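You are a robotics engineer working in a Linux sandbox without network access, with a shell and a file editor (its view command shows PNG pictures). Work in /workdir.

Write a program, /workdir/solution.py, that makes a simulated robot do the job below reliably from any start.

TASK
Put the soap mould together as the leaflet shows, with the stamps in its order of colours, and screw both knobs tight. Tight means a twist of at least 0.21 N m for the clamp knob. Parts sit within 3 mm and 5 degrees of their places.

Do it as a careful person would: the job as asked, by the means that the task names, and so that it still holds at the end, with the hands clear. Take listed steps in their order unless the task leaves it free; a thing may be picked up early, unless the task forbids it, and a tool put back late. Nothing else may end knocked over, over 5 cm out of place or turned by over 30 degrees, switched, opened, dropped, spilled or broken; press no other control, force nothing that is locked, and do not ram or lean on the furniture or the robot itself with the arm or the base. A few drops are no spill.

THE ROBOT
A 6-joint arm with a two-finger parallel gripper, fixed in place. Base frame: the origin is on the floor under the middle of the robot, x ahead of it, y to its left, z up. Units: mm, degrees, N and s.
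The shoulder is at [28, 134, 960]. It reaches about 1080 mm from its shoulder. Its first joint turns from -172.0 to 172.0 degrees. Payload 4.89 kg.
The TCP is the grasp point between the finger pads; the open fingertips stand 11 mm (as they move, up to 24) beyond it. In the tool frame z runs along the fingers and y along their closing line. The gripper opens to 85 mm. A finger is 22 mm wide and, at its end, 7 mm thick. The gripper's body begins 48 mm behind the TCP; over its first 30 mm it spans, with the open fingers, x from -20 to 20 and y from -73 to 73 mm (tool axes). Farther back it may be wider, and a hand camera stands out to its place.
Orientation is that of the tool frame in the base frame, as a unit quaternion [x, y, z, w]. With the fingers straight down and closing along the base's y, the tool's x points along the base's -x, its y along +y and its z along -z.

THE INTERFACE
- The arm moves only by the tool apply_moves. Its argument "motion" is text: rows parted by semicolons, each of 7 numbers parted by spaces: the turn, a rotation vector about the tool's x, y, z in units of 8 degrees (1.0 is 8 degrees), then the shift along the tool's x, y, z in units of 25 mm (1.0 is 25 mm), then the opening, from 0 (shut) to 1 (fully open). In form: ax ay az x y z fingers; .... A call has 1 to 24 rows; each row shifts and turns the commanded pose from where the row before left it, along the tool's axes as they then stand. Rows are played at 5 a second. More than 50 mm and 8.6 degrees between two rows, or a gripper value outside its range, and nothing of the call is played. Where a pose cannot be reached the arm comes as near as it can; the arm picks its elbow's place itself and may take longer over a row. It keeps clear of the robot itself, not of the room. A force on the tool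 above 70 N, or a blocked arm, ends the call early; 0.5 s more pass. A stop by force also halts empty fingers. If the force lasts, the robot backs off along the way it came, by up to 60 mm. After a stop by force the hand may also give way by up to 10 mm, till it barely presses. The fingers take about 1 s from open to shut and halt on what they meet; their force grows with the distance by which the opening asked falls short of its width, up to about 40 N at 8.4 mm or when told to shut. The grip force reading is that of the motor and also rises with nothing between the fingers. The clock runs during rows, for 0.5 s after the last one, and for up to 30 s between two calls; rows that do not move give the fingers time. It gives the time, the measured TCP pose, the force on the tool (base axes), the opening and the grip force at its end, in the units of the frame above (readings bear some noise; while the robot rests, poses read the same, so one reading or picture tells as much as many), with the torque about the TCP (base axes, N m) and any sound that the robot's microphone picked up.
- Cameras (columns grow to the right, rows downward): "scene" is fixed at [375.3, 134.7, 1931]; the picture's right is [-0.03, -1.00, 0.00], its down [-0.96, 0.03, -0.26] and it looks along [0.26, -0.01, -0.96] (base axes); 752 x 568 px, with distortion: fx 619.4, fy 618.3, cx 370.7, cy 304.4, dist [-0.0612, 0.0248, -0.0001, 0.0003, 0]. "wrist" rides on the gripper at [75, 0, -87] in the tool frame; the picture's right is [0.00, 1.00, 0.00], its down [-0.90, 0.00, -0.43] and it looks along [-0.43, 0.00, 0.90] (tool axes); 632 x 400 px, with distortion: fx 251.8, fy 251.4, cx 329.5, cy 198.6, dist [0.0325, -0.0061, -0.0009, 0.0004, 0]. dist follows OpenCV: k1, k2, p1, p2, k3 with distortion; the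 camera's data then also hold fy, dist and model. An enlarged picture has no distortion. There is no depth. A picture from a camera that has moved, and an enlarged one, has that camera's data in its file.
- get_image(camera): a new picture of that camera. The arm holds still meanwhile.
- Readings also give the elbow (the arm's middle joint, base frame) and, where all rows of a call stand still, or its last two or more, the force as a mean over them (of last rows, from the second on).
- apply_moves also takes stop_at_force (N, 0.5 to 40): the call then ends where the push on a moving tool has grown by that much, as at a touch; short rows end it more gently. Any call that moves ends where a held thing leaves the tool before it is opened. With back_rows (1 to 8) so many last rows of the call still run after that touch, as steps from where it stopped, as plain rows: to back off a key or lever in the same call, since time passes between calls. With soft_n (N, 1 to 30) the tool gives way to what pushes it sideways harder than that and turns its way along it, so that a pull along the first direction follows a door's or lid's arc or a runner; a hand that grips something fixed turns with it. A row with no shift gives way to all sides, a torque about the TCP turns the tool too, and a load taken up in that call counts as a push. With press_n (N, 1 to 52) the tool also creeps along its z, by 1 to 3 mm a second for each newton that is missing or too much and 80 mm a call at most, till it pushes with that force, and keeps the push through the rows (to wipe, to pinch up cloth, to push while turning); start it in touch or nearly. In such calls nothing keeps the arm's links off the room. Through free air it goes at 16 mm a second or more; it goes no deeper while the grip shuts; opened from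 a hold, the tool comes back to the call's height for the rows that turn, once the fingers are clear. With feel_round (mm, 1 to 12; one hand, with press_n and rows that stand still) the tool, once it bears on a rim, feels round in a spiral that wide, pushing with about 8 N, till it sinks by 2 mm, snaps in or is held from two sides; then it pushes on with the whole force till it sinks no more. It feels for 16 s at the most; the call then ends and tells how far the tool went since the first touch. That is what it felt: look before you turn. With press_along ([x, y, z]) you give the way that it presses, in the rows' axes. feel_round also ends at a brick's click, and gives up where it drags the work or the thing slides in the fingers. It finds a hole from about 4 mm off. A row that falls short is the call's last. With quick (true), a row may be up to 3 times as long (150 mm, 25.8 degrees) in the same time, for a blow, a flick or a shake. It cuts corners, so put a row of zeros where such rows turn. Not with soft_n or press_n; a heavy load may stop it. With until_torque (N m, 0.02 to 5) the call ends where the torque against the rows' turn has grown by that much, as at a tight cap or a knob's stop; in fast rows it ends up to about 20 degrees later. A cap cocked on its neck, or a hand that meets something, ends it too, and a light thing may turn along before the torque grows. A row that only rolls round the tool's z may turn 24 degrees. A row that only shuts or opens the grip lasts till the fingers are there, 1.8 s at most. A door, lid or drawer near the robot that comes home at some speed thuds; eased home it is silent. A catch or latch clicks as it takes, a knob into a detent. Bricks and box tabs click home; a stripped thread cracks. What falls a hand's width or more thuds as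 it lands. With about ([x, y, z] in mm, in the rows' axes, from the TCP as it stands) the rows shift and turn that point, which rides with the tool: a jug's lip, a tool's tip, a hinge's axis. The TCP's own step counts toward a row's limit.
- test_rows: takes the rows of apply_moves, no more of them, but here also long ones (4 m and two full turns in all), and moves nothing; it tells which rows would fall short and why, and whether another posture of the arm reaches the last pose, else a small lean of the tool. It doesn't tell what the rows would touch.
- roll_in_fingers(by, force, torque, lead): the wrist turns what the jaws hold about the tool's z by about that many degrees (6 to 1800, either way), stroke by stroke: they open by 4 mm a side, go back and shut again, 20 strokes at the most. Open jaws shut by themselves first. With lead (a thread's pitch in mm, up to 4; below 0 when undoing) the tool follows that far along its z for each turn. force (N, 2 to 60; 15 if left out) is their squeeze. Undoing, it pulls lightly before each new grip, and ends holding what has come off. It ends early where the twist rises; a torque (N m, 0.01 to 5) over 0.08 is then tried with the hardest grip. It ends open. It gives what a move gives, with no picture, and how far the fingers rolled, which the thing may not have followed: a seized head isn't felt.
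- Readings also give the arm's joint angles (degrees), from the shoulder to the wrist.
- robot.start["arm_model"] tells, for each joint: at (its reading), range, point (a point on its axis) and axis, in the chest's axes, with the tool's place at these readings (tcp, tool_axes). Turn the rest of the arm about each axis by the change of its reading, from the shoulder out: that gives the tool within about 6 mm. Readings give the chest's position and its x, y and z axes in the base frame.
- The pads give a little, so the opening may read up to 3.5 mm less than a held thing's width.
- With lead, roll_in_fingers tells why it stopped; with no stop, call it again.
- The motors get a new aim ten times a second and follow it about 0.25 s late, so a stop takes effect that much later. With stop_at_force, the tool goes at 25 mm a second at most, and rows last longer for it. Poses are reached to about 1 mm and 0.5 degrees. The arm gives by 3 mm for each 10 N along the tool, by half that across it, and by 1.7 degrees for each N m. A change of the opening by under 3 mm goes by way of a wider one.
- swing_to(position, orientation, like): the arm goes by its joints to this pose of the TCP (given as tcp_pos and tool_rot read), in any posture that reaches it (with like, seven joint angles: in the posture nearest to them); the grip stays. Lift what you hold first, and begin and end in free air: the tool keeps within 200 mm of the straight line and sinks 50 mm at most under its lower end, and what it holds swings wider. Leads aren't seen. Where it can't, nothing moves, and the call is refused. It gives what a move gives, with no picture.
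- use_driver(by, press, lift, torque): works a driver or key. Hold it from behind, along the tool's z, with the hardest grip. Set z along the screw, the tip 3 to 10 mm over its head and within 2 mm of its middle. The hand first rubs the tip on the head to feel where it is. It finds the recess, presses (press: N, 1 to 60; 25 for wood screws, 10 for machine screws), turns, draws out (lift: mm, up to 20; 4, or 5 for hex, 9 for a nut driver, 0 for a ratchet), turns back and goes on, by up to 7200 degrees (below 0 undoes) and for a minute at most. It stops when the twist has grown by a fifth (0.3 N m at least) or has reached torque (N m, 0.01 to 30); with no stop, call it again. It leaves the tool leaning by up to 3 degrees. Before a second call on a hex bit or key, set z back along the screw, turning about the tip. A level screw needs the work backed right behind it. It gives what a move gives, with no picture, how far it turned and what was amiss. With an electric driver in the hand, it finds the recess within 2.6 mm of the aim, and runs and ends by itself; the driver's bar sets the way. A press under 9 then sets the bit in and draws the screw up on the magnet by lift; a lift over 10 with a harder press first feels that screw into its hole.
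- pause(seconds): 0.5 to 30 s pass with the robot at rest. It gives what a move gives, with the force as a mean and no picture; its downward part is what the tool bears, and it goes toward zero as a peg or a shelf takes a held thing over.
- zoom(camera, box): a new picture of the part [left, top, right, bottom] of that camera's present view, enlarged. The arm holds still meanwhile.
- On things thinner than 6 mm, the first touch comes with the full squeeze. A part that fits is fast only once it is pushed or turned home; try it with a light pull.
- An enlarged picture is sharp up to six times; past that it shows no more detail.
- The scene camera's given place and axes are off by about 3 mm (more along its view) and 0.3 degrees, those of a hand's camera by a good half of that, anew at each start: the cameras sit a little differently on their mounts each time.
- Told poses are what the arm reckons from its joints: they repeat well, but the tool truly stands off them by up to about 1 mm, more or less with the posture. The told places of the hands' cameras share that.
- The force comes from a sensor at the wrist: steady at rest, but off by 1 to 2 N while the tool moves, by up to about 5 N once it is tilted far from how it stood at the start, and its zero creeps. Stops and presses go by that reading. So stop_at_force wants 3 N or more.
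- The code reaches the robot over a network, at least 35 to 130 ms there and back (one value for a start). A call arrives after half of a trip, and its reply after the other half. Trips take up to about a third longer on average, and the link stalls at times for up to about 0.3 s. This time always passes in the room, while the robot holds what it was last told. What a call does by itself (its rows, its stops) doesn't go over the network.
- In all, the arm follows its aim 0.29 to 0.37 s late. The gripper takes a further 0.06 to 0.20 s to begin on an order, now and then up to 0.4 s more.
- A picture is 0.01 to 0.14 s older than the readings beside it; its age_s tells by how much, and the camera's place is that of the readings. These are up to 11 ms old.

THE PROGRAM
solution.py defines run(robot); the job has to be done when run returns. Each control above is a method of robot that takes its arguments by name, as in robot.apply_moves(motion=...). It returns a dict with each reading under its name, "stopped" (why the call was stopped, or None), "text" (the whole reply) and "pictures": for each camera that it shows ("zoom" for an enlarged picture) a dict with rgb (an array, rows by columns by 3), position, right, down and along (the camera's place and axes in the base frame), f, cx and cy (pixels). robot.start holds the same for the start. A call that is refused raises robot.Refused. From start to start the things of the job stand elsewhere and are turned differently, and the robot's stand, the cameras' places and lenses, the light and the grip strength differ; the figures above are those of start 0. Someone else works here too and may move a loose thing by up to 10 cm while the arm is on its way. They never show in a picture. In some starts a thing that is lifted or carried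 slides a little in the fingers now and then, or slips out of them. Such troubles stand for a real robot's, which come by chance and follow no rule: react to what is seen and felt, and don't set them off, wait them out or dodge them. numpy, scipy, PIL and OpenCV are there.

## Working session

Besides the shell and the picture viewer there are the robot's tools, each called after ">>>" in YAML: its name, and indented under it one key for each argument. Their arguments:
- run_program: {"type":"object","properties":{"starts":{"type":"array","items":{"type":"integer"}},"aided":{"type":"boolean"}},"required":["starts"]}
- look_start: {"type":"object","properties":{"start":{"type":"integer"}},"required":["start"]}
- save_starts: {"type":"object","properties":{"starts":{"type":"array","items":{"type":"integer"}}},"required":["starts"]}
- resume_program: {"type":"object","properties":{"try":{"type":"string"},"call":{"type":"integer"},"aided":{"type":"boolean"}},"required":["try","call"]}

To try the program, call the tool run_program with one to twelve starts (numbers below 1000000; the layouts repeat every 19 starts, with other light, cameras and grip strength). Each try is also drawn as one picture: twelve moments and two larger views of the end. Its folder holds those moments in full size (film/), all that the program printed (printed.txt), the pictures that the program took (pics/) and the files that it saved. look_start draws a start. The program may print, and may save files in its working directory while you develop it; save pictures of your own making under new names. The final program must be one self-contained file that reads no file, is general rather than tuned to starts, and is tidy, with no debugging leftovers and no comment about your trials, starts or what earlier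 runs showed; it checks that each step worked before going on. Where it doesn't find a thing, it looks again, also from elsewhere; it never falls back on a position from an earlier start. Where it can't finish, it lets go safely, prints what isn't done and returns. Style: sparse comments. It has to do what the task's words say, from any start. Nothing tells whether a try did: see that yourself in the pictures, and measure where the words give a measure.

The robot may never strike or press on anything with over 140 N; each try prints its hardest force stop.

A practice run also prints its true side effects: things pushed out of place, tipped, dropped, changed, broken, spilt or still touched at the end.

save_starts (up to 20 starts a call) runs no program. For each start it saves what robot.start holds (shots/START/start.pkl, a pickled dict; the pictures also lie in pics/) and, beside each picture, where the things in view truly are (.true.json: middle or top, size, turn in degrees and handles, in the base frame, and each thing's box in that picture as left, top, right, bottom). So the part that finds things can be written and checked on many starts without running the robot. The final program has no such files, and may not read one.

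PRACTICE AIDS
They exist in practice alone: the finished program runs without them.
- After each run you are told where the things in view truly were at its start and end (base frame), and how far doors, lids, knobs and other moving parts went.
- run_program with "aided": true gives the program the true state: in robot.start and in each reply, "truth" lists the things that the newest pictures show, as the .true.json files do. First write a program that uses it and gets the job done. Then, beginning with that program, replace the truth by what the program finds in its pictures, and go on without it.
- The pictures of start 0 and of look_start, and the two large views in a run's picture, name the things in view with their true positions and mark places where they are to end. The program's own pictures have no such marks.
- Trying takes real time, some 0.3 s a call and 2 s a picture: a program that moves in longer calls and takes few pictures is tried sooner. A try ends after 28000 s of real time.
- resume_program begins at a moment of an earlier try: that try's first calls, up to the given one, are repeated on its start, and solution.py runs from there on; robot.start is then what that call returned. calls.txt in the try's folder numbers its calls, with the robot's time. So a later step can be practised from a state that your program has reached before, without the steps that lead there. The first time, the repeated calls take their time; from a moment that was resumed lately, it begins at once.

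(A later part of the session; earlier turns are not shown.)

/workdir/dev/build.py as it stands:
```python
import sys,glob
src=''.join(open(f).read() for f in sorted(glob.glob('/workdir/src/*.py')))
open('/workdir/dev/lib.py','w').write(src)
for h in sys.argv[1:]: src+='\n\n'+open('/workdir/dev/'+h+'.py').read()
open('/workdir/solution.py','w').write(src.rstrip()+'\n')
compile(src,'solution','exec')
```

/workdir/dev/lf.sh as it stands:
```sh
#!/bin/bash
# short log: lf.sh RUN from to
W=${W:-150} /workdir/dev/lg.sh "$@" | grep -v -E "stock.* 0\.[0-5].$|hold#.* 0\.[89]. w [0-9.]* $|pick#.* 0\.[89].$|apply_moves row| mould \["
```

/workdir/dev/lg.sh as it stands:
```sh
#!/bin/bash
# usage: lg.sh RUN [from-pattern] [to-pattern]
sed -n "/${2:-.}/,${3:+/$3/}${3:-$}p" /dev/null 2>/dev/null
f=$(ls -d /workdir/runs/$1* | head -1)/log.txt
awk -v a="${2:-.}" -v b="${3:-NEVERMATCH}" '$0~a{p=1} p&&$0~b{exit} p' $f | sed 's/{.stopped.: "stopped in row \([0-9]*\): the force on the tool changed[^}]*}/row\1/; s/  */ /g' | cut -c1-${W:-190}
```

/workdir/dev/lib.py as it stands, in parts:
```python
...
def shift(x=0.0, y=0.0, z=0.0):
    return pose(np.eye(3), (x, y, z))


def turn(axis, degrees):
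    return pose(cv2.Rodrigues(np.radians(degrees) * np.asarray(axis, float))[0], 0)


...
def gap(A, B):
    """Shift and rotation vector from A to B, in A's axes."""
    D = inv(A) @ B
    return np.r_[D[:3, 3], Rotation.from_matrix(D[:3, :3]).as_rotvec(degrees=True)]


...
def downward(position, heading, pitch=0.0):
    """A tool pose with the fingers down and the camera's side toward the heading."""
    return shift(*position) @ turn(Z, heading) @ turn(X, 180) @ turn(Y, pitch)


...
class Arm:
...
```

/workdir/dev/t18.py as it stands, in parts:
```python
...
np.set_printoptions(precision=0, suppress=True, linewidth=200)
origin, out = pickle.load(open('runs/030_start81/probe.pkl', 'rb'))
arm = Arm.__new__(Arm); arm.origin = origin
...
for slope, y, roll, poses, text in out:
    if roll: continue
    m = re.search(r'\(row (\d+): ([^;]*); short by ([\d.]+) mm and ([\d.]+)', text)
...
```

```bash
cd /workdir && dev/lf.sh 032_start81 "RECOVERED mould side" "DROP mould end 0.20" | grep -v "no room" | head -64; echo; dev/lf.sh 032_start81 "DROP short divider 0.38"  | grep -v "plan none\|no room" | head -60
```

```text
 176 223.5 RECOVERED mould side
 186 240.3 PLACE 13 mould side
 192 246.1 inspect#19 mould side [-263.4 44.9 -20.4 89.9 -0.1 -90.1] [-0. 0.3 0.2] 0.92
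 192 246.1 plan stage c23.0 play 14 tool [-267.1 44.9 -1.2 -162.1 -0.1 -90.1] -> [-266.5 480. -1.2 180. 0. -90. ]
 203 268.9 apply_moves {} F [-16.3, 0.4, 14.2] w 37.1 24.3 z 767.5
 204 271.0 apply_moves {} F [-17.0, 0.4, 14.1] w 37.1 24.4 z 767.5
 204 272.2 TROUBLE the fingers did not close on the mould side
 205 272.2 apply_moves {} F [-16.5, 0.5, 14.4] w 37.1 24.0 z 767.5
 213 283.4 inspect#21 mould side [-262.3 45. -20.7 89.7 -0. -90. ] [-0.3 0. -1. ] 0.92
 213 283.4 plan stage c23.0 play 14 tool [-265.9 45. -1.5 -162.3 -0. -90. ] -> [-266.5 480. -1.2 180. 0. -90. ]
 223 307.8 apply_moves {'stopped': 'stopped in row 3: the held thing left the tool; the commanded pose is now the measured one'} F [-6.1, 0.9, 13.7] w
 223 309.0 TROUBLE the mould side did not come up
 224 309.0 apply_moves {} F [-5.9, 0.9, 14.2] w 23.7 27.0 z 776.3
 241 322.5 stock#23 mould side [-256.5 45.5 -20.7 90. 0. 89.8] 0.91
 241 322.5 stock#24 mould side [-257.4 -51.8 -10.1 -77. -1.8 -90.9] 0.68
 241 322.5 stock#25 mould side [-257.4 142.4 -21. -90.1 -0.4 -89.8] 0.67
 241 322.5 stock#26 mould side [-255. 71.6 -24.9 -83.9 -0.8 -90.3] 0.76
 247 336.3 inspect#27 mould side [-256.4 45.5 -20.6 89.9 0. 89.8] [0. 0.1 0. ] 0.95
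 247 336.3 plan none
 263 360.4 inspect#28 mould side [-262.9 44.6 -20.5 90. 0.1 90.1] [-0.1 0.1 -0. ] 0.95
 263 360.4 plan none
 267 373.0 inspect#29 yellow stamp [-129. -129.6 -11.2 -0. -0. 0. ] [-0. 0.4 0.1] 0.94
 267 373.0 plan stage c0.0 play 14 tool [-129. -129.6 8.7 -180. 0. 165. ] -> [ -20. -250. 7.9 180. 0. -179.7]
 292 405.4 inspect#33 mould side [-263. 44.7 -20.6 89.9 0. 90.1] [ 0.1 -0.1 -0.1] 0.95
 292 405.4 plan none
 296 415.7 inspect#34 green stamp [-131.3 -50.3 -11.8 -3.9 0.1 0. ] [-0.2 -0.4 -0.4] 0.59
 296 415.7 TROUBLE a green stamp is not where it was
 304 422.8 inspect#35 mould side [-262.9 44.6 -20.6 90.1 0.1 90.1] [-0. 0. 0.1] 0.95
 304 422.8 plan none
 308 433.9 inspect#36 pink stamp [-100. -217.7 -11.5 -0. -0. 0. ] [-0. 0.3 -0.2] 0.94
 308 433.9 plan stage c0.0 play 14 tool [-100. -217.6 8.4 -180. 0. -180. ] -> [-170. -250. 7.9 -180. 0. 135.3]
 345 478.6 inspect#40 mould side [-262.7 44.8 -20.8 89.9 0. 90.1] [ 0.2 -0.2 0.2] 0.95
 345 478.6 plan none
 353 491.8 inspect#41 mould side [-262.9 44.7 -20.6 89.9 0. 90.1] [-0.1 0.2 -0.2] 0.95
 353 491.8 plan none
 361 505.0 inspect#42 mould side [-263.1 44.8 -20.6 89.9 0. 90.1] [ 0.1 -0. -0.2] 0.94
 361 505.0 plan none
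 361 505.0 TROUBLE the mould side could not be fitted
 361 505.0 FAILED mould side the mould side could not be fitted
 363 515.3 PLACE 14 mould end
 367 519.5 inspect#43 mould end [-60.3 215. 2.3 0.1 0.1 0. ] [-0.3 0. -0.2] 0.96
 367 519.5 plan final c2.6 play 14 tool [ -87.3 215. 30.8 -179.9 0.1 0. ] -> [ 27.1 123. 48.5 180. -0.1 180. ]
 380 540.3 DROP mould end 0.43 [-35.2 158.8 123.6 0. -0. -62.4]
 382 543.8 TROUBLE dropped on purpose
 399 553.6 stock#46 mould end [-250.5 32.6 38.8 -92.2 -4.6 -89.1] 0.80
 399 553.6 stock#47 mould end [-256. 127.4 12. -99. -0.6 -89.8] 0.82
 399 553.6 stock#48 mould end [-253.8 18. 18.5 -88.5 -0.2 90.1] 0.77
 399 553.6 stock#49 mould end [-249.2 91.9 47.4 -92.2 -0.5 -89.8] 0.77
 399 553.6 stock#50 green stamp [-118. -49.3 -11.5 -0. -0. 0.3] 0.94
 399 553.6 stock#51 green stamp [-119.2 -47.5 -6.4 2.8 -29.5 -0.3] 0.71
 399 553.6 stock#52 green stamp [-245.9 -123.3 44.6 4.8 -0.1 0.3] 0.64
 399 553.6 stock#53 green stamp [-120.7 -36.8 12.5 -0.4 -2.2 0.3] 0.64
 403 564.0 inspect#54 mould end [-252. 28.6 39.7 -90.7 -6.8 -89.6] [ 4. -0.5 -1.5] 0.28
 403 564.0 TROUBLE a mould end is not where it was
 423 579.8 inspect#59 mould end [-268.3 7. 5.4 -81. 1.3 -89.6] [ 5.7 9.7 -0.8] 0.70
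 423 579.8 plan stage c21.0 play 14 tool [-238.2 7.1 10.1 -99. -1.3 90.4] -> [-170. -130. 32.5 180. 0. 90.3]
 427 587.9 pick#60 [-0.7 0.1 0.5 -0. -0.1 0.4] 0.14
 427 587.9 TROUBLE a mould end is not where it was
 441 605.7 inspect#61 mould end [-268.5 4.1 4.6 -80.6 4.2 -89.3] [ 2.8 0.7 -0.3] 0.63
 441 605.7 TROUBLE a mould end is not where it was
 457 612.9 stock#63 mould end [-267.4 -184.9 -9.5 89.2 -0.9 90.5] 0.70
 461 621.4 inspect#66 mould end [-266.9 -186.8 -9.5 90. -0.5 90.3] [-1.9 -0. 0.5] 0.65
 461 621.4 TROUBLE a mould end is not where it was
 477 628.6 stock#67 mould end [-266.8 -185.6 -12.4 -96.5 4.4 89.7] 0.64

1021 1383.3 DROP short divider 0.38 [-46.4 305.6 108.7 0.4 0.2 -0.1]
1023 1386.8 TROUBLE dropped on purpose
1040 1394.7 stock#155 short divider [-104. 305.9 1.7 -3.9 -0.2 0. ] 0.88
1044 1405.3 inspect#159 short divider [-104.6 305. -1.3 175.2 0.4 0.1] [-0.6 -0.6 -3.1] 0.82
1049 1419.0 inspect#160 short divider [-104.7 305.1 -1.5 -4.6 0.3 0.1] [-0.1 -0.1 0.2] 0.77
1055 1432.4 inspect#161 long divider [-61.5 303. 14.1 175.4 0. -0.1] [-1. 1.4 -0.5] 0.57
1055 1432.4 TROUBLE a long divider is not where it was
1068 1446.8 inspect#162 short divider [-104. 304.4 2.2 -7.5 0.3 0.1] [ 0.7 -1. 3.7] 0.64
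1068 1446.8 TROUBLE a short divider is not where it was
1084 1454.6 stock#163 long divider [ -57.4 304.3 0.9 -179.9 2.4 179.8] 0.73
1084 1454.6 stock#167 short divider [ -48.4 299.6 -1.1 -1.5 1. -179.9] 0.63
1084 1454.6 stock#169 short divider [-60.7 333. 21.2 -1.7 1.4 179.5] 0.64
1088 1469.4 inspect#170 short divider [-47.5 301.7 1.5 -1.3 -0.1 179.9] [-0.9 -2.2 2.5] 0.60
1088 1469.4 TROUBLE a short divider is not where it was
1134 1498.2 stock#176 short divider [-103.7 310.1 -0.6 -2.4 0.8 -179.8] 0.76
1138 1526.3 inspect#179 short divider [-103.8 305.5 3. 4.8 0.8 -179.8] [0. 4.4 3.9] 0.78
1151 1551.3 inspect#180 short divider [-104. 304.4 3.1 -172.1 0.9 -179.8] [ 0.2 1.1 -0. ] 0.66
1157 1569.4 inspect#181 long divider [ -55.1 303.5 4.2 179.3 1.7 -179.9] [-2.4 -0.8 -3.3] 0.59
1157 1569.4 TROUBLE a long divider is not where it was
1162 1575.2 inspect#182 short divider [-103.7 303.8 3.3 9.8 1.1 -179.8] [-0.2 -0.6 -0.1] 0.65
1162 1575.2 TROUBLE a short divider is not where it was
1178 1582.9 stock#183 long divider [ -57.5 304.7 0.3 -179.8 -2.3 -0.2] 0.74
1178 1582.9 stock#186 long divider [-106.9 304.7 13.9 179.9 -0.1 180. ] 0.68
1178 1582.9 stock#190 short divider [-59.7 337.1 10.8 0.9 -1.9 -0.7] 0.78
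1208 1606.6 stock#191 short divider [-48.3 299.9 14.5 -1. -0. 0. ] 0.74
1212 1633.0 inspect#195 short divider [-48.3 302. 14.1 -7.6 -0. -0. ] [-0.1 2.1 -0.4] 0.91
1212 1633.0 plan final c4.7 play 14 tool [-66.9 306.5 47.3 172.2 -13.9 1.8] -> [ 18.6 60. 53.5 180. -14.1 -180. ]
1227 1654.2 RECOVERED short divider
1236 1672.0 push True [ 1.2 -0.1 0.3] F [-1.6 0.1 4.7] w 3.8
1239 1676.4 PLACE 19 short divider
1244 1682.2 inspect#199 short divider [-60.5 419.2 2.3 0.6 0. 0. ] [-0.5 0.2 -0.4] 0.95
1244 1682.2 plan final c0.1 play 14 tool [ -44.5 418.9 30.7 179.4 -0. -180. ] -> [ 16.1 -60. 48.4 180. -0.1 180. ]
1256 1696.9 DROP short divider 0.24 [-55.5 381.7 109.4 0.4 0.4 -0. ]
1258 1700.2 TROUBLE dropped on purpose
1275 1708.0 stock#202 short divider [-55.6 402.4 -3.6 -90. -0.7 -1.2] 0.91
1275 1708.0 stock#203 short divider [-55.6 402.5 -3.8 -90. -0.6 -1.1] 0.90
1275 1708.0 stock#204 short divider [-60.5 374.8 -2.3 0.4 -3.5 179.8] 0.67
1275 1708.0 stock#205 short divider [ -68.3 377.1 26.1 -0.6 1. -180. ] 0.62
1279 1719.0 inspect#206 short divider [-55.4 402.4 -3.5 -90.2 -0.3 -1. ] [ 0.2 -0.1 0.1] 0.95
1289 1748.9 inspect#207 short divider [-55.6 497.8 -8.8 90.6 -3.1 -0.3] [ 0.4 5.3 -4.6] 0.49
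1289 1748.9 TROUBLE a short divider is not where it was
1305 1756.0 stock#208 short divider [-56.1 497.3 -24.7 89.8 0.1 179.7] 0.94
1305 1756.0 stock#209 short divider [ -59.1 374.9 2. 0.4 0.6 -179.9] 0.92
1305 1756.0 stock#210 short divider [-61.8 344.5 14.8 -0.5 -1.4 0.2] 0.75
1305 1756.0 stock#211 short divider [-22.8 316. 23.4 0.7 0.6 -0.3] 0.68
1309 1766.2 inspect#212 short divider [-55.8 497.3 -24.9 89.9 0.1 179.7] [-0.3 -0.2 0.1] 0.96
1309 1766.2 plan stage c28.1 play 7 tool [-55.9 497.3 -4.2 179.9 0.1 179.7] -> [-278.3 559.1 -4.3 180. 0. -89.7]
1339 1808.3 inspect#216 short divider [-277.8 559.7 -24.8 89.8 0. -89.5] [-0.3 -0.3 -0.3] 0.88
1339 1808.3 plan stage c13.0 play 14 tool [-308.2 559.4 -24.7 -90.2 0. -89.5] -> [-60. 419. 32.4 180. 0. 180. ]
1353 1830.5 shut short divider [-0.1 -0.1 -0.5 0.2 0.2 0.1] F [-0.5 0.4 1.6] M [-0.08, 0.29, -0.01]
1356 1832.6 hold#218 [ 1.8 -0.2 0.9 -0.1 6. -0.3] 0.84 w 3.8 SLID
1357 1832.6 apply_moves {'stopped': 'stopped in row 21: the held thing left the tool; the commanded pose is now the measured one'} F [0.1, -0.6, 0.0] 
1357 1837.8 TROUBLE the move ended early: stopped in row 21: the held thing left the tool; the commanded pose is now the measured one
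1382 1854.0 stock#219 short divider [-159.9 543.1 -25.1 90.2 -0.1 36.8] 0.95
1382 1854.0 stock#220 short divider [ -59. 374.8 1.9 1. 0.4 -179.8] 0.86
1382 1854.0 stock#221 short divider [ -81.6 315.2 19.9 179.2 3.8 -178.2] 0.66
1386 1865.0 inspect#223 short divider [-159.7 543.3 -24.6 89.9 0. 36.8] [ 0.2 0.5 -0. ] 0.90
1386 1865.0 plan stage c29.1 play 7 tool [-159.8 543.3 -3.9 -179.9 -0. -143.2] -> [-277.7 449.1 -4.3 180. 0. 90.3]
1390 1869.5 pick#224 [-0.1 0. 0. 0.1 -0. -0. ] 0.59
1390 1869.5 TROUBLE a short divider is not where it was
```

```bash
cd /workdir && cat > dev/x1.py <<'EOF'
import pickle
def run(robot):
    arm = Arm(robot)
    out = []
    def test(poses):
        last, rows = arm.aim, []
        for T in poses:
            step = gap(last, T); last = T
            rows.append(" ".join("%.5f" % v for v in (*step[3:] / 8, *step[:3] / 25, 0.4)))
        return robot.test_rows(motion="; ".join(rows))
    for slope in (22, 34, 46, 54):
        for y in (-450, -350, -250, 120, 160, 200, 220, 240, 260, 280, 300, 320):
            for roll in (0, 180):
                mid = downward((600, y, 900), 90 + roll)
                def tool(x, z=755):
                    return shift(x, y, z) @ turn(Y, -(90 - slope)) @ downward((0, 0, 0), 90 + roll)
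                x0 = 540 if y > 0 else 560
                poses = [downward((600, y, 900), 180), mid, tool(640, 800)] + [tool(x) for x in range(x0, x0 - 240, -12)]
                r = test(poses)
                out.append((slope, y, roll, poses, r['text']))
    pickle.dump((arm.origin, out), open('probe.pkl', 'wb'))
EOF
python dev/build.py x1
```

```text
(no output)
```

>>> run_program:
  starts: [100]

```text
start 100: the program ran to its end; ended at 13 s after 96 calls; force stops 0; side effects: none; picture: runs/033_start100/film.png
truly, at the start (base frame, mm): mould side middle [452.0, 220.0, 746.0], turned -90.0 degrees; mould end middle [655.0, 390.0, 769.0], turned 0.0 degrees; clamp bar middle [715.0, -175.0, 759.0], turned -90.0 degrees; mould side middle [515.0, 175.0, 771.0], turned -90.0 degrees; mould end middle [682.0, 681.0, 745.0], turned 29.0 degrees; clamp bar middle [715.0, -241.0, 759.0], turned -90.0 degrees; long divider middle [655.0, 477.0, 769.0], turned 0.0 degrees; short divider middle [655.0, 516.0, 769.0], turned 0.0 degrees; short divider middle [655.0, 555.0, 769.0], turned 0.0 degrees; short divider middle [655.0, 594.0, 769.0], turned 0.0 degrees; flower stamp middle [656.0, -332.0, 746.0], turned -71.0 degrees; star stamp middle [586.0, 45.0, 755.0], turned 174.0 degrees; ring stamp middle [730.0, -375.0, 746.0], turned -26.0 degrees; pearl stamp middle [584.0, 125.0, 755.0], turned -105.0 degrees; ring stamp middle [958.0, -65.0, 746.0], turned 42.0 degrees; pearl stamp middle [457.0, -2.0, 746.0], turned 52.0 degrees
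truly, at the end (base frame, mm): mould side middle [452.0, 220.0, 746.0], turned -90.0 degrees; mould end middle [655.0, 390.0, 769.0], turned 0.0 degrees; clamp bar middle [715.0, -175.0, 759.0], turned -90.0 degrees; mould side middle [515.0, 175.0, 771.0], turned -90.0 degrees; mould end middle [682.0, 681.0, 745.0], turned 29.0 degrees; clamp bar middle [715.0, -241.0, 759.0], turned -90.0 degrees; long divider middle [655.0, 477.0, 769.0], turned 0.0 degrees; short divider middle [655.0, 516.0, 769.0], turned 0.0 degrees; short divider middle [655.0, 555.0, 769.0], turned 0.0 degrees; short divider middle [655.0, 594.0, 769.0], turned 0.0 degrees; flower stamp middle [656.0, -332.0, 746.0], turned -71.0 degrees; star stamp middle [586.0, 45.0, 755.0], turned 174.0 degrees; ring stamp middle [730.0, -375.0, 746.0], turned -26.0 degrees; pearl stamp middle [584.0, 125.0, 755.0], turned -105.0 degrees; ring stamp middle [958.0, -65.0, 746.0], turned 42.0 degrees; pearl stamp middle [457.0, -2.0, 746.0], turned 52.0 degrees
```

```bash
cd /workdir && sed -i 's/030_start81/033_start100/; s/if roll: continue/pass/' dev/t18.py && ./py dev/t18.py | sed "s/the arm would meet the robot's //; s/joint 4 at its end (1 is at the shoulder/J/" | awk '{print}' | cut -c1-110 | awk 'NR%2==1 || /^(46|54) 2/'; grep -n "plan stage\|shut" runs/025_start81/log.txt | cut -c1-200 | head
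```

```text
22 -450 0 OK [-101.   42.  130.  146.   25.] [342. -71. 349.] [-90.  49. 127. 175.  22.] [ 349. -113.  367.]
22 -350 0 x 476.0 body 3.0 [-81.  56. 134. 212.  24.] [ 283. -150.  320.] False
22 -250 0 x 560.0 body 20.0 [-63.  63. 131. 243.  34.] [ 280. -188.  338.] False
22 120 0 x 540.0 J 19.0 [ -3.  72. 138. 277.  87.] [ 211. -207.  295.] False
22 160 0 x 528.0 J 10.0 [  6.  71. 137. 275.  95.] [ 221. -207.  303.] False
22 200 0 x 492.0 J 13.0 [ 16.  71. 137. 275. 105.] [ 216. -206.  299.] False
22 220 0 x 468.0 J 13.0 [ 22.  71. 138. 275. 111.] [ 213. -206.  296.] False
22 240 0 x 432.0 J 13.0 [ 30.  72. 139. 275. 118.] [ 205. -205.  290.] False
22 260 0 x 408.0 body 6.0 [ 37.  71. 138. 273. 124.] [ 210. -203.  292.] False
22 280 0 x 396.0 body 3.0 [ 42.  70. 137. 268. 128.] [ 222. -202.  300.] False
22 300 0 x 360.0 body 9.0 [ 50.  69. 137. 264. 135.] [ 225. -199.  300.] False
22 320 0 OK [ 60.  67. 137. 255. 144.] [ 229. -192.  298.] [ 48.  66. 133. 258. 133.] [ 260. -200.  328.]
34 -450 0 OK [-98.  38. 131. 157.  35.] [338. -49. 341.] [-87.  43. 127. 174.  34.] [357. -76. 365.]
34 -350 0 OK [-101.   35.  146.  166.   35.] [235. -43. 239.] [-87.  43. 142. 189.  34.] [259. -78. 271.]
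34 -250 0 x 548.0 body 14.0 [-62.  52. 137. 224.  43.] [ 275. -127.  303.] False
34 120 0 x 480.0 body 14.0 [ -4.  68. 149. 274.  87.] [ 155. -152.  217.] False
34 160 0 x 468.0 body 3.0 [  7.  66. 148. 270.  96.] [ 169. -152.  227.] False
34 200 0 x 432.0 body 14.0 [ 19.  66. 148. 269. 106.] [ 169. -151.  226.] False
34 220 0 x 420.0 body 13.0 [ 25.  64. 147. 265. 110.] [ 177. -150.  232.] False
34 240 0 x 408.0 body 13.0 [ 30.  63. 146. 261. 115.] [ 186. -148.  238.] False
34 260 0 x 396.0 body 14.0 [ 35.  61. 145. 257. 119.] [ 197. -147.  245.] False
34 280 0 x 384.0 body 14.0 [ 40.  60. 144. 252. 122.] [ 209. -144.  254.] False
34 300 0 x 372.0 body 6.0 [ 45.  58. 143. 247. 126.] [ 222. -142.  263.] False
34 320 0 x 324.0 body 7.0 [ 55.  57. 143. 241. 132.] [ 222. -135.  259.] False
46 -450 0 OK [-94.  34. 131. 161.  46.] [342. -24. 343.] [-83.  38. 126. 170.  46.] [369. -42. 372.]
46 -350 0 OK [-95.  30. 146. 171.  46.] [240. -22. 241.] [-82.  35. 140. 184.  47.] [275. -45. 278.]
46 -250 0 x 356.0 body 6.0 [-91.  34. 159. 192.  46.] [147. -28. 149.] False
46 120 0 x 468.0 body 5.0 [ -3.  55. 154. 253.  88.] [ 160. -100.  189.] False
46 160 0 x 432.0 body 13.0 [  7.  57. 155. 255.  95.] [ 149. -100.  180.] False
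46 200 0 x 396.0 body 10.0 [ 19.  56. 155. 253. 103.] [150. -98. 179.] False
46 200 180 x 396.0 body 10.0 [ 19.  56. 155. 253. 103.] [150. -98. 179.] False
46 220 0 x 372.0 body 10.0 [ 26.  55. 155. 251. 108.] [150. -96. 179.] False
46 220 180 x 372.0 body 10.0 [ 26.  55. 155. 251. 108.] [150. -96. 179.] False
46 240 0 x 348.0 body 10.0 [ 34.  54. 155. 248. 113.] [154. -93. 180.] False
46 240 180 x 348.0 body 10.0 [ 34.  54. 155. 248. 113.] [154. -93. 180.] False
46 260 0 x 312.0 body 13.0 [ 43.  52. 155. 243. 118.] [156. -89. 180.] False
46 260 180 x 312.0 body 13.0 [ 43.  52. 155. 243. 118.] [156. -89. 180.] False
46 280 0 OK [ 46.  49. 153. 236. 120.] [177. -86. 197.] [ 35.  47. 146. 232. 113.] [219. -93. 238.]
46 280 180 OK [ 46.  49. 153. 236. 120.] [177. -86. 197.] [ 35.  47. 146. 232. 113.] [219. -93. 238.]
46 300 0 OK [ 49.  47. 150. 229. 122.] [197. -84. 214.] [ 38.  46. 144. 228. 115.] [237. -91. 254.]
46 320 0 OK [ 51.  45. 147. 223. 123.] [217. -82. 232.] [ 41.  45. 142. 223. 117.] [255. -90. 270.]
54 -450 0 OK [-91.  31. 130. 161.  54.] [349.  -8. 349.] [-80.  35. 125. 167.  55.] [380. -21. 381.]
54 -350 0 OK [-91.  27. 145. 171.  54.] [248.  -8. 248.] [-78.  32. 139. 179.  55.] [289. -24. 290.]
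54 -250 0 x 332.0 body 9.0 [-91.  26. 160. 185.  54.] [148.  -8. 148.] False
54 120 0 x 432.0 body 12.0 [ -4.  48. 158. 243.  88.] [141. -68. 156.] False
54 160 0 x 408.0 body 8.0 [  7.  48. 158. 242.  94.] [142. -68. 157.] False
54 200 0 x 372.0 body 3.0 [ 19.  47. 158. 240. 101.] [143. -66. 157.] False
54 200 180 x 372.0 body 3.0 [ 19.  47. 158. 240. 101.] [143. -66. 157.] False
54 220 0 x 336.0 body 14.0 [ 27.  48. 159. 240. 106.] [136. -63. 150.] False
54 220 180 x 336.0 body 14.0 [ 27.  48. 159. 240. 106.] [136. -63. 150.] False
54 240 0 x 312.0 body 9.0 [ 35.  46. 159. 235. 110.] [141. -60. 154.] False
54 240 180 x 312.0 body 9.0 [ 35.  46. 159. 235. 110.] [141. -60. 154.] False
54 260 0 OK [ 39.  43. 156. 228. 112.] [161. -58. 171.] [ 29.  40. 149. 222. 107.] [211. -63. 220.]
54 260 180 OK [ 39.  43. 156. 228. 112.] [161. -58. 171.] [ 29.  40. 149. 222. 107.] [211. -63. 220.]
54 280 0 OK [ 42.  40. 154. 222. 113.] [181. -56. 190.] [ 32.  39. 147. 218. 108.] [228. -61. 236.]
54 280 180 OK [ 42.  40. 154. 222. 113.] [181. -56. 190.] [ 32.  39. 147. 218. 108.] [228. -61. 236.]
54 300 0 OK [ 45.  39. 151. 217. 115.] [201. -55. 208.] [ 35.  39. 144. 214. 110.] [245. -60. 252.]
54 320 0 OK [ 48.  37. 148. 212. 116.] [221. -53. 227.] [ 38.  38. 142. 210. 111.] [262. -59. 269.]
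25: 136  171.0   shut mould side [ 0.2  3.4 -0.7 -1.2 -0.2 -0.3] F [-10.    1.    0.8] M [0.15, 0.66, 0.08]
56: 241  334.7   plan stage c6.5 play 14 tool [ -35.5  504.5    0.6 -179.8   14.2 -151.5] -> [-228.   337.8   10.1  180.    14.   -90. ]
74: 330  463.9   plan stage c3.3 play 14 tool [-217.2  339.9    6.9  179.9   -0.   -92.5] -> [-228.   340.     6.5  180.     0.   -90. ]
91: 414  585.0   plan stage c3.3 play 14 tool [-217.4  339.8    6.7  179.9    0.   -91.4] -> [-228.   340.     6.5  180.     0.   -90. ]
109: 502  711.3   plan stage c3.3 play 14 tool [-217.2  340.3    7.   179.9   -0.1  -92.3] -> [-228.   340.     6.5  180.     0.   -90. ]
```

```bash
cd /workdir && cat dev/t16.py | head -40; cat dev/sg.py | head -40; cat dev/t15.py
```

```text
from sg import *
import os
runs=sorted(glob.glob('/workdir/runs/025*'))+sorted(glob.glob('/workdir/runs/022*'))
for r in runs:
    S=sights(os.path.basename(r)); out=[]; seen=0
    for n,d in enumerate(S):
        if d['tag']!='inspect' or SH[d['shape']].disc: continue
        if upward(d['T'])==1:
            seen+=1
            if seen>4: continue
        sg=sighting(d); res=[]
        for flip in (np.eye(4),turn(X,180)):
            T,s=sg.fit(d['T']@flip,(2,2,2,2,2,8)); f,t=tally(traces_of(sg.shape,T,sg.views,sg.solids,False),T); res.append((s,f-0.5*t,f-0.35*t))
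        out.append('%s%d%s %.2f/%.1f/%.1f'%(d['shape'].split()[-1][0]+d['shape'][0],n,'F' if upward(d['T'])==1 else '',*(np.subtract(*res))))
    print(os.path.basename(r),' | '.join(out),flush=True)
from ld import *
SH={s.name:s for s in KIT}
def sights(run):
    out=[]
    with open(glob.glob('/workdir/runs/%s*/sights.pkl'%run)[0],'rb') as f:
        while True:
            try: out.append(pickle.load(f))
            except EOFError: return out
def sighting(d):
    eye=FakeEye(d.get('bias')); eye.error=d['error']
    return Sighting(SH[d['shape']],[mkview(v,eye) for v in d['views']],[Solid(*s) for s in d['solids']],d['white'])
def show(run,ns,name='s',cols=2,k=1,marks=True):
    S=sights(run); ims=[]
    for n in ns:
        d=S[n]; sg=sighting(d)
        for v in sg.views:
            im=draw(v,[(sg.shape,d['T'])] if marks else [],sg.solids,k); cv2.putText(im,'#%d %s'%(n,d['tag']),(5,15),0,.5,(255,0,0)); ims.append(im)
    vw.sheet(ims,name,cols)
if __name__=='__main__':
    show(sys.argv[1],[int(a) for a in sys.argv[2].split(',')],cols=int(sys.argv[3]) if len(sys.argv)>3 else 2,marks=len(sys.argv)<5)
from t11 import *
for st,k in (('022_start62/state09',9),('022_start62/state09',10),('022_start60/state10',10),('022_start60/state11',11)):
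    b,pl=bench_of('runs/%s.pkl'%st); pl=places(list(HUES)*2)[k]
    for p in [p for p in b.parts if p.shape is pl.shape and not p.fitted and upward(p.T)!=2]: print(st,pl.shape.name,L(b,p.T)); chain(b,p,pl)
for st in ('022_start71/state13','022_start71/state12','022_start74/state08'):
  for face in (90,-90):
    b,pl=bench_of('runs/%s.pkl'%st); p=[p for p in b.parts if p.shape is pl.shape and not p.fitted][0]; print(st,pl.shape.name)
    p.T=b.frame@shift(-170,-140,MAT+pl.shape.size[1]/2)@turn(Z,80)@turn(X,face); chain(b,p,pl)
```

```bash
cd /workdir && ls && wc -l src/*.py
```

```text
dev
pics
py
runs
shots
solution.py
src
start0
v
  160 src/a_geometry.py
  181 src/b_kit.py
  149 src/c_arm.py
  249 src/d_vision.py
  132 src/e_bench.py
  310 src/f_find.py
  269 src/g_plan.py
  507 src/h_job.py
 1957 total
```

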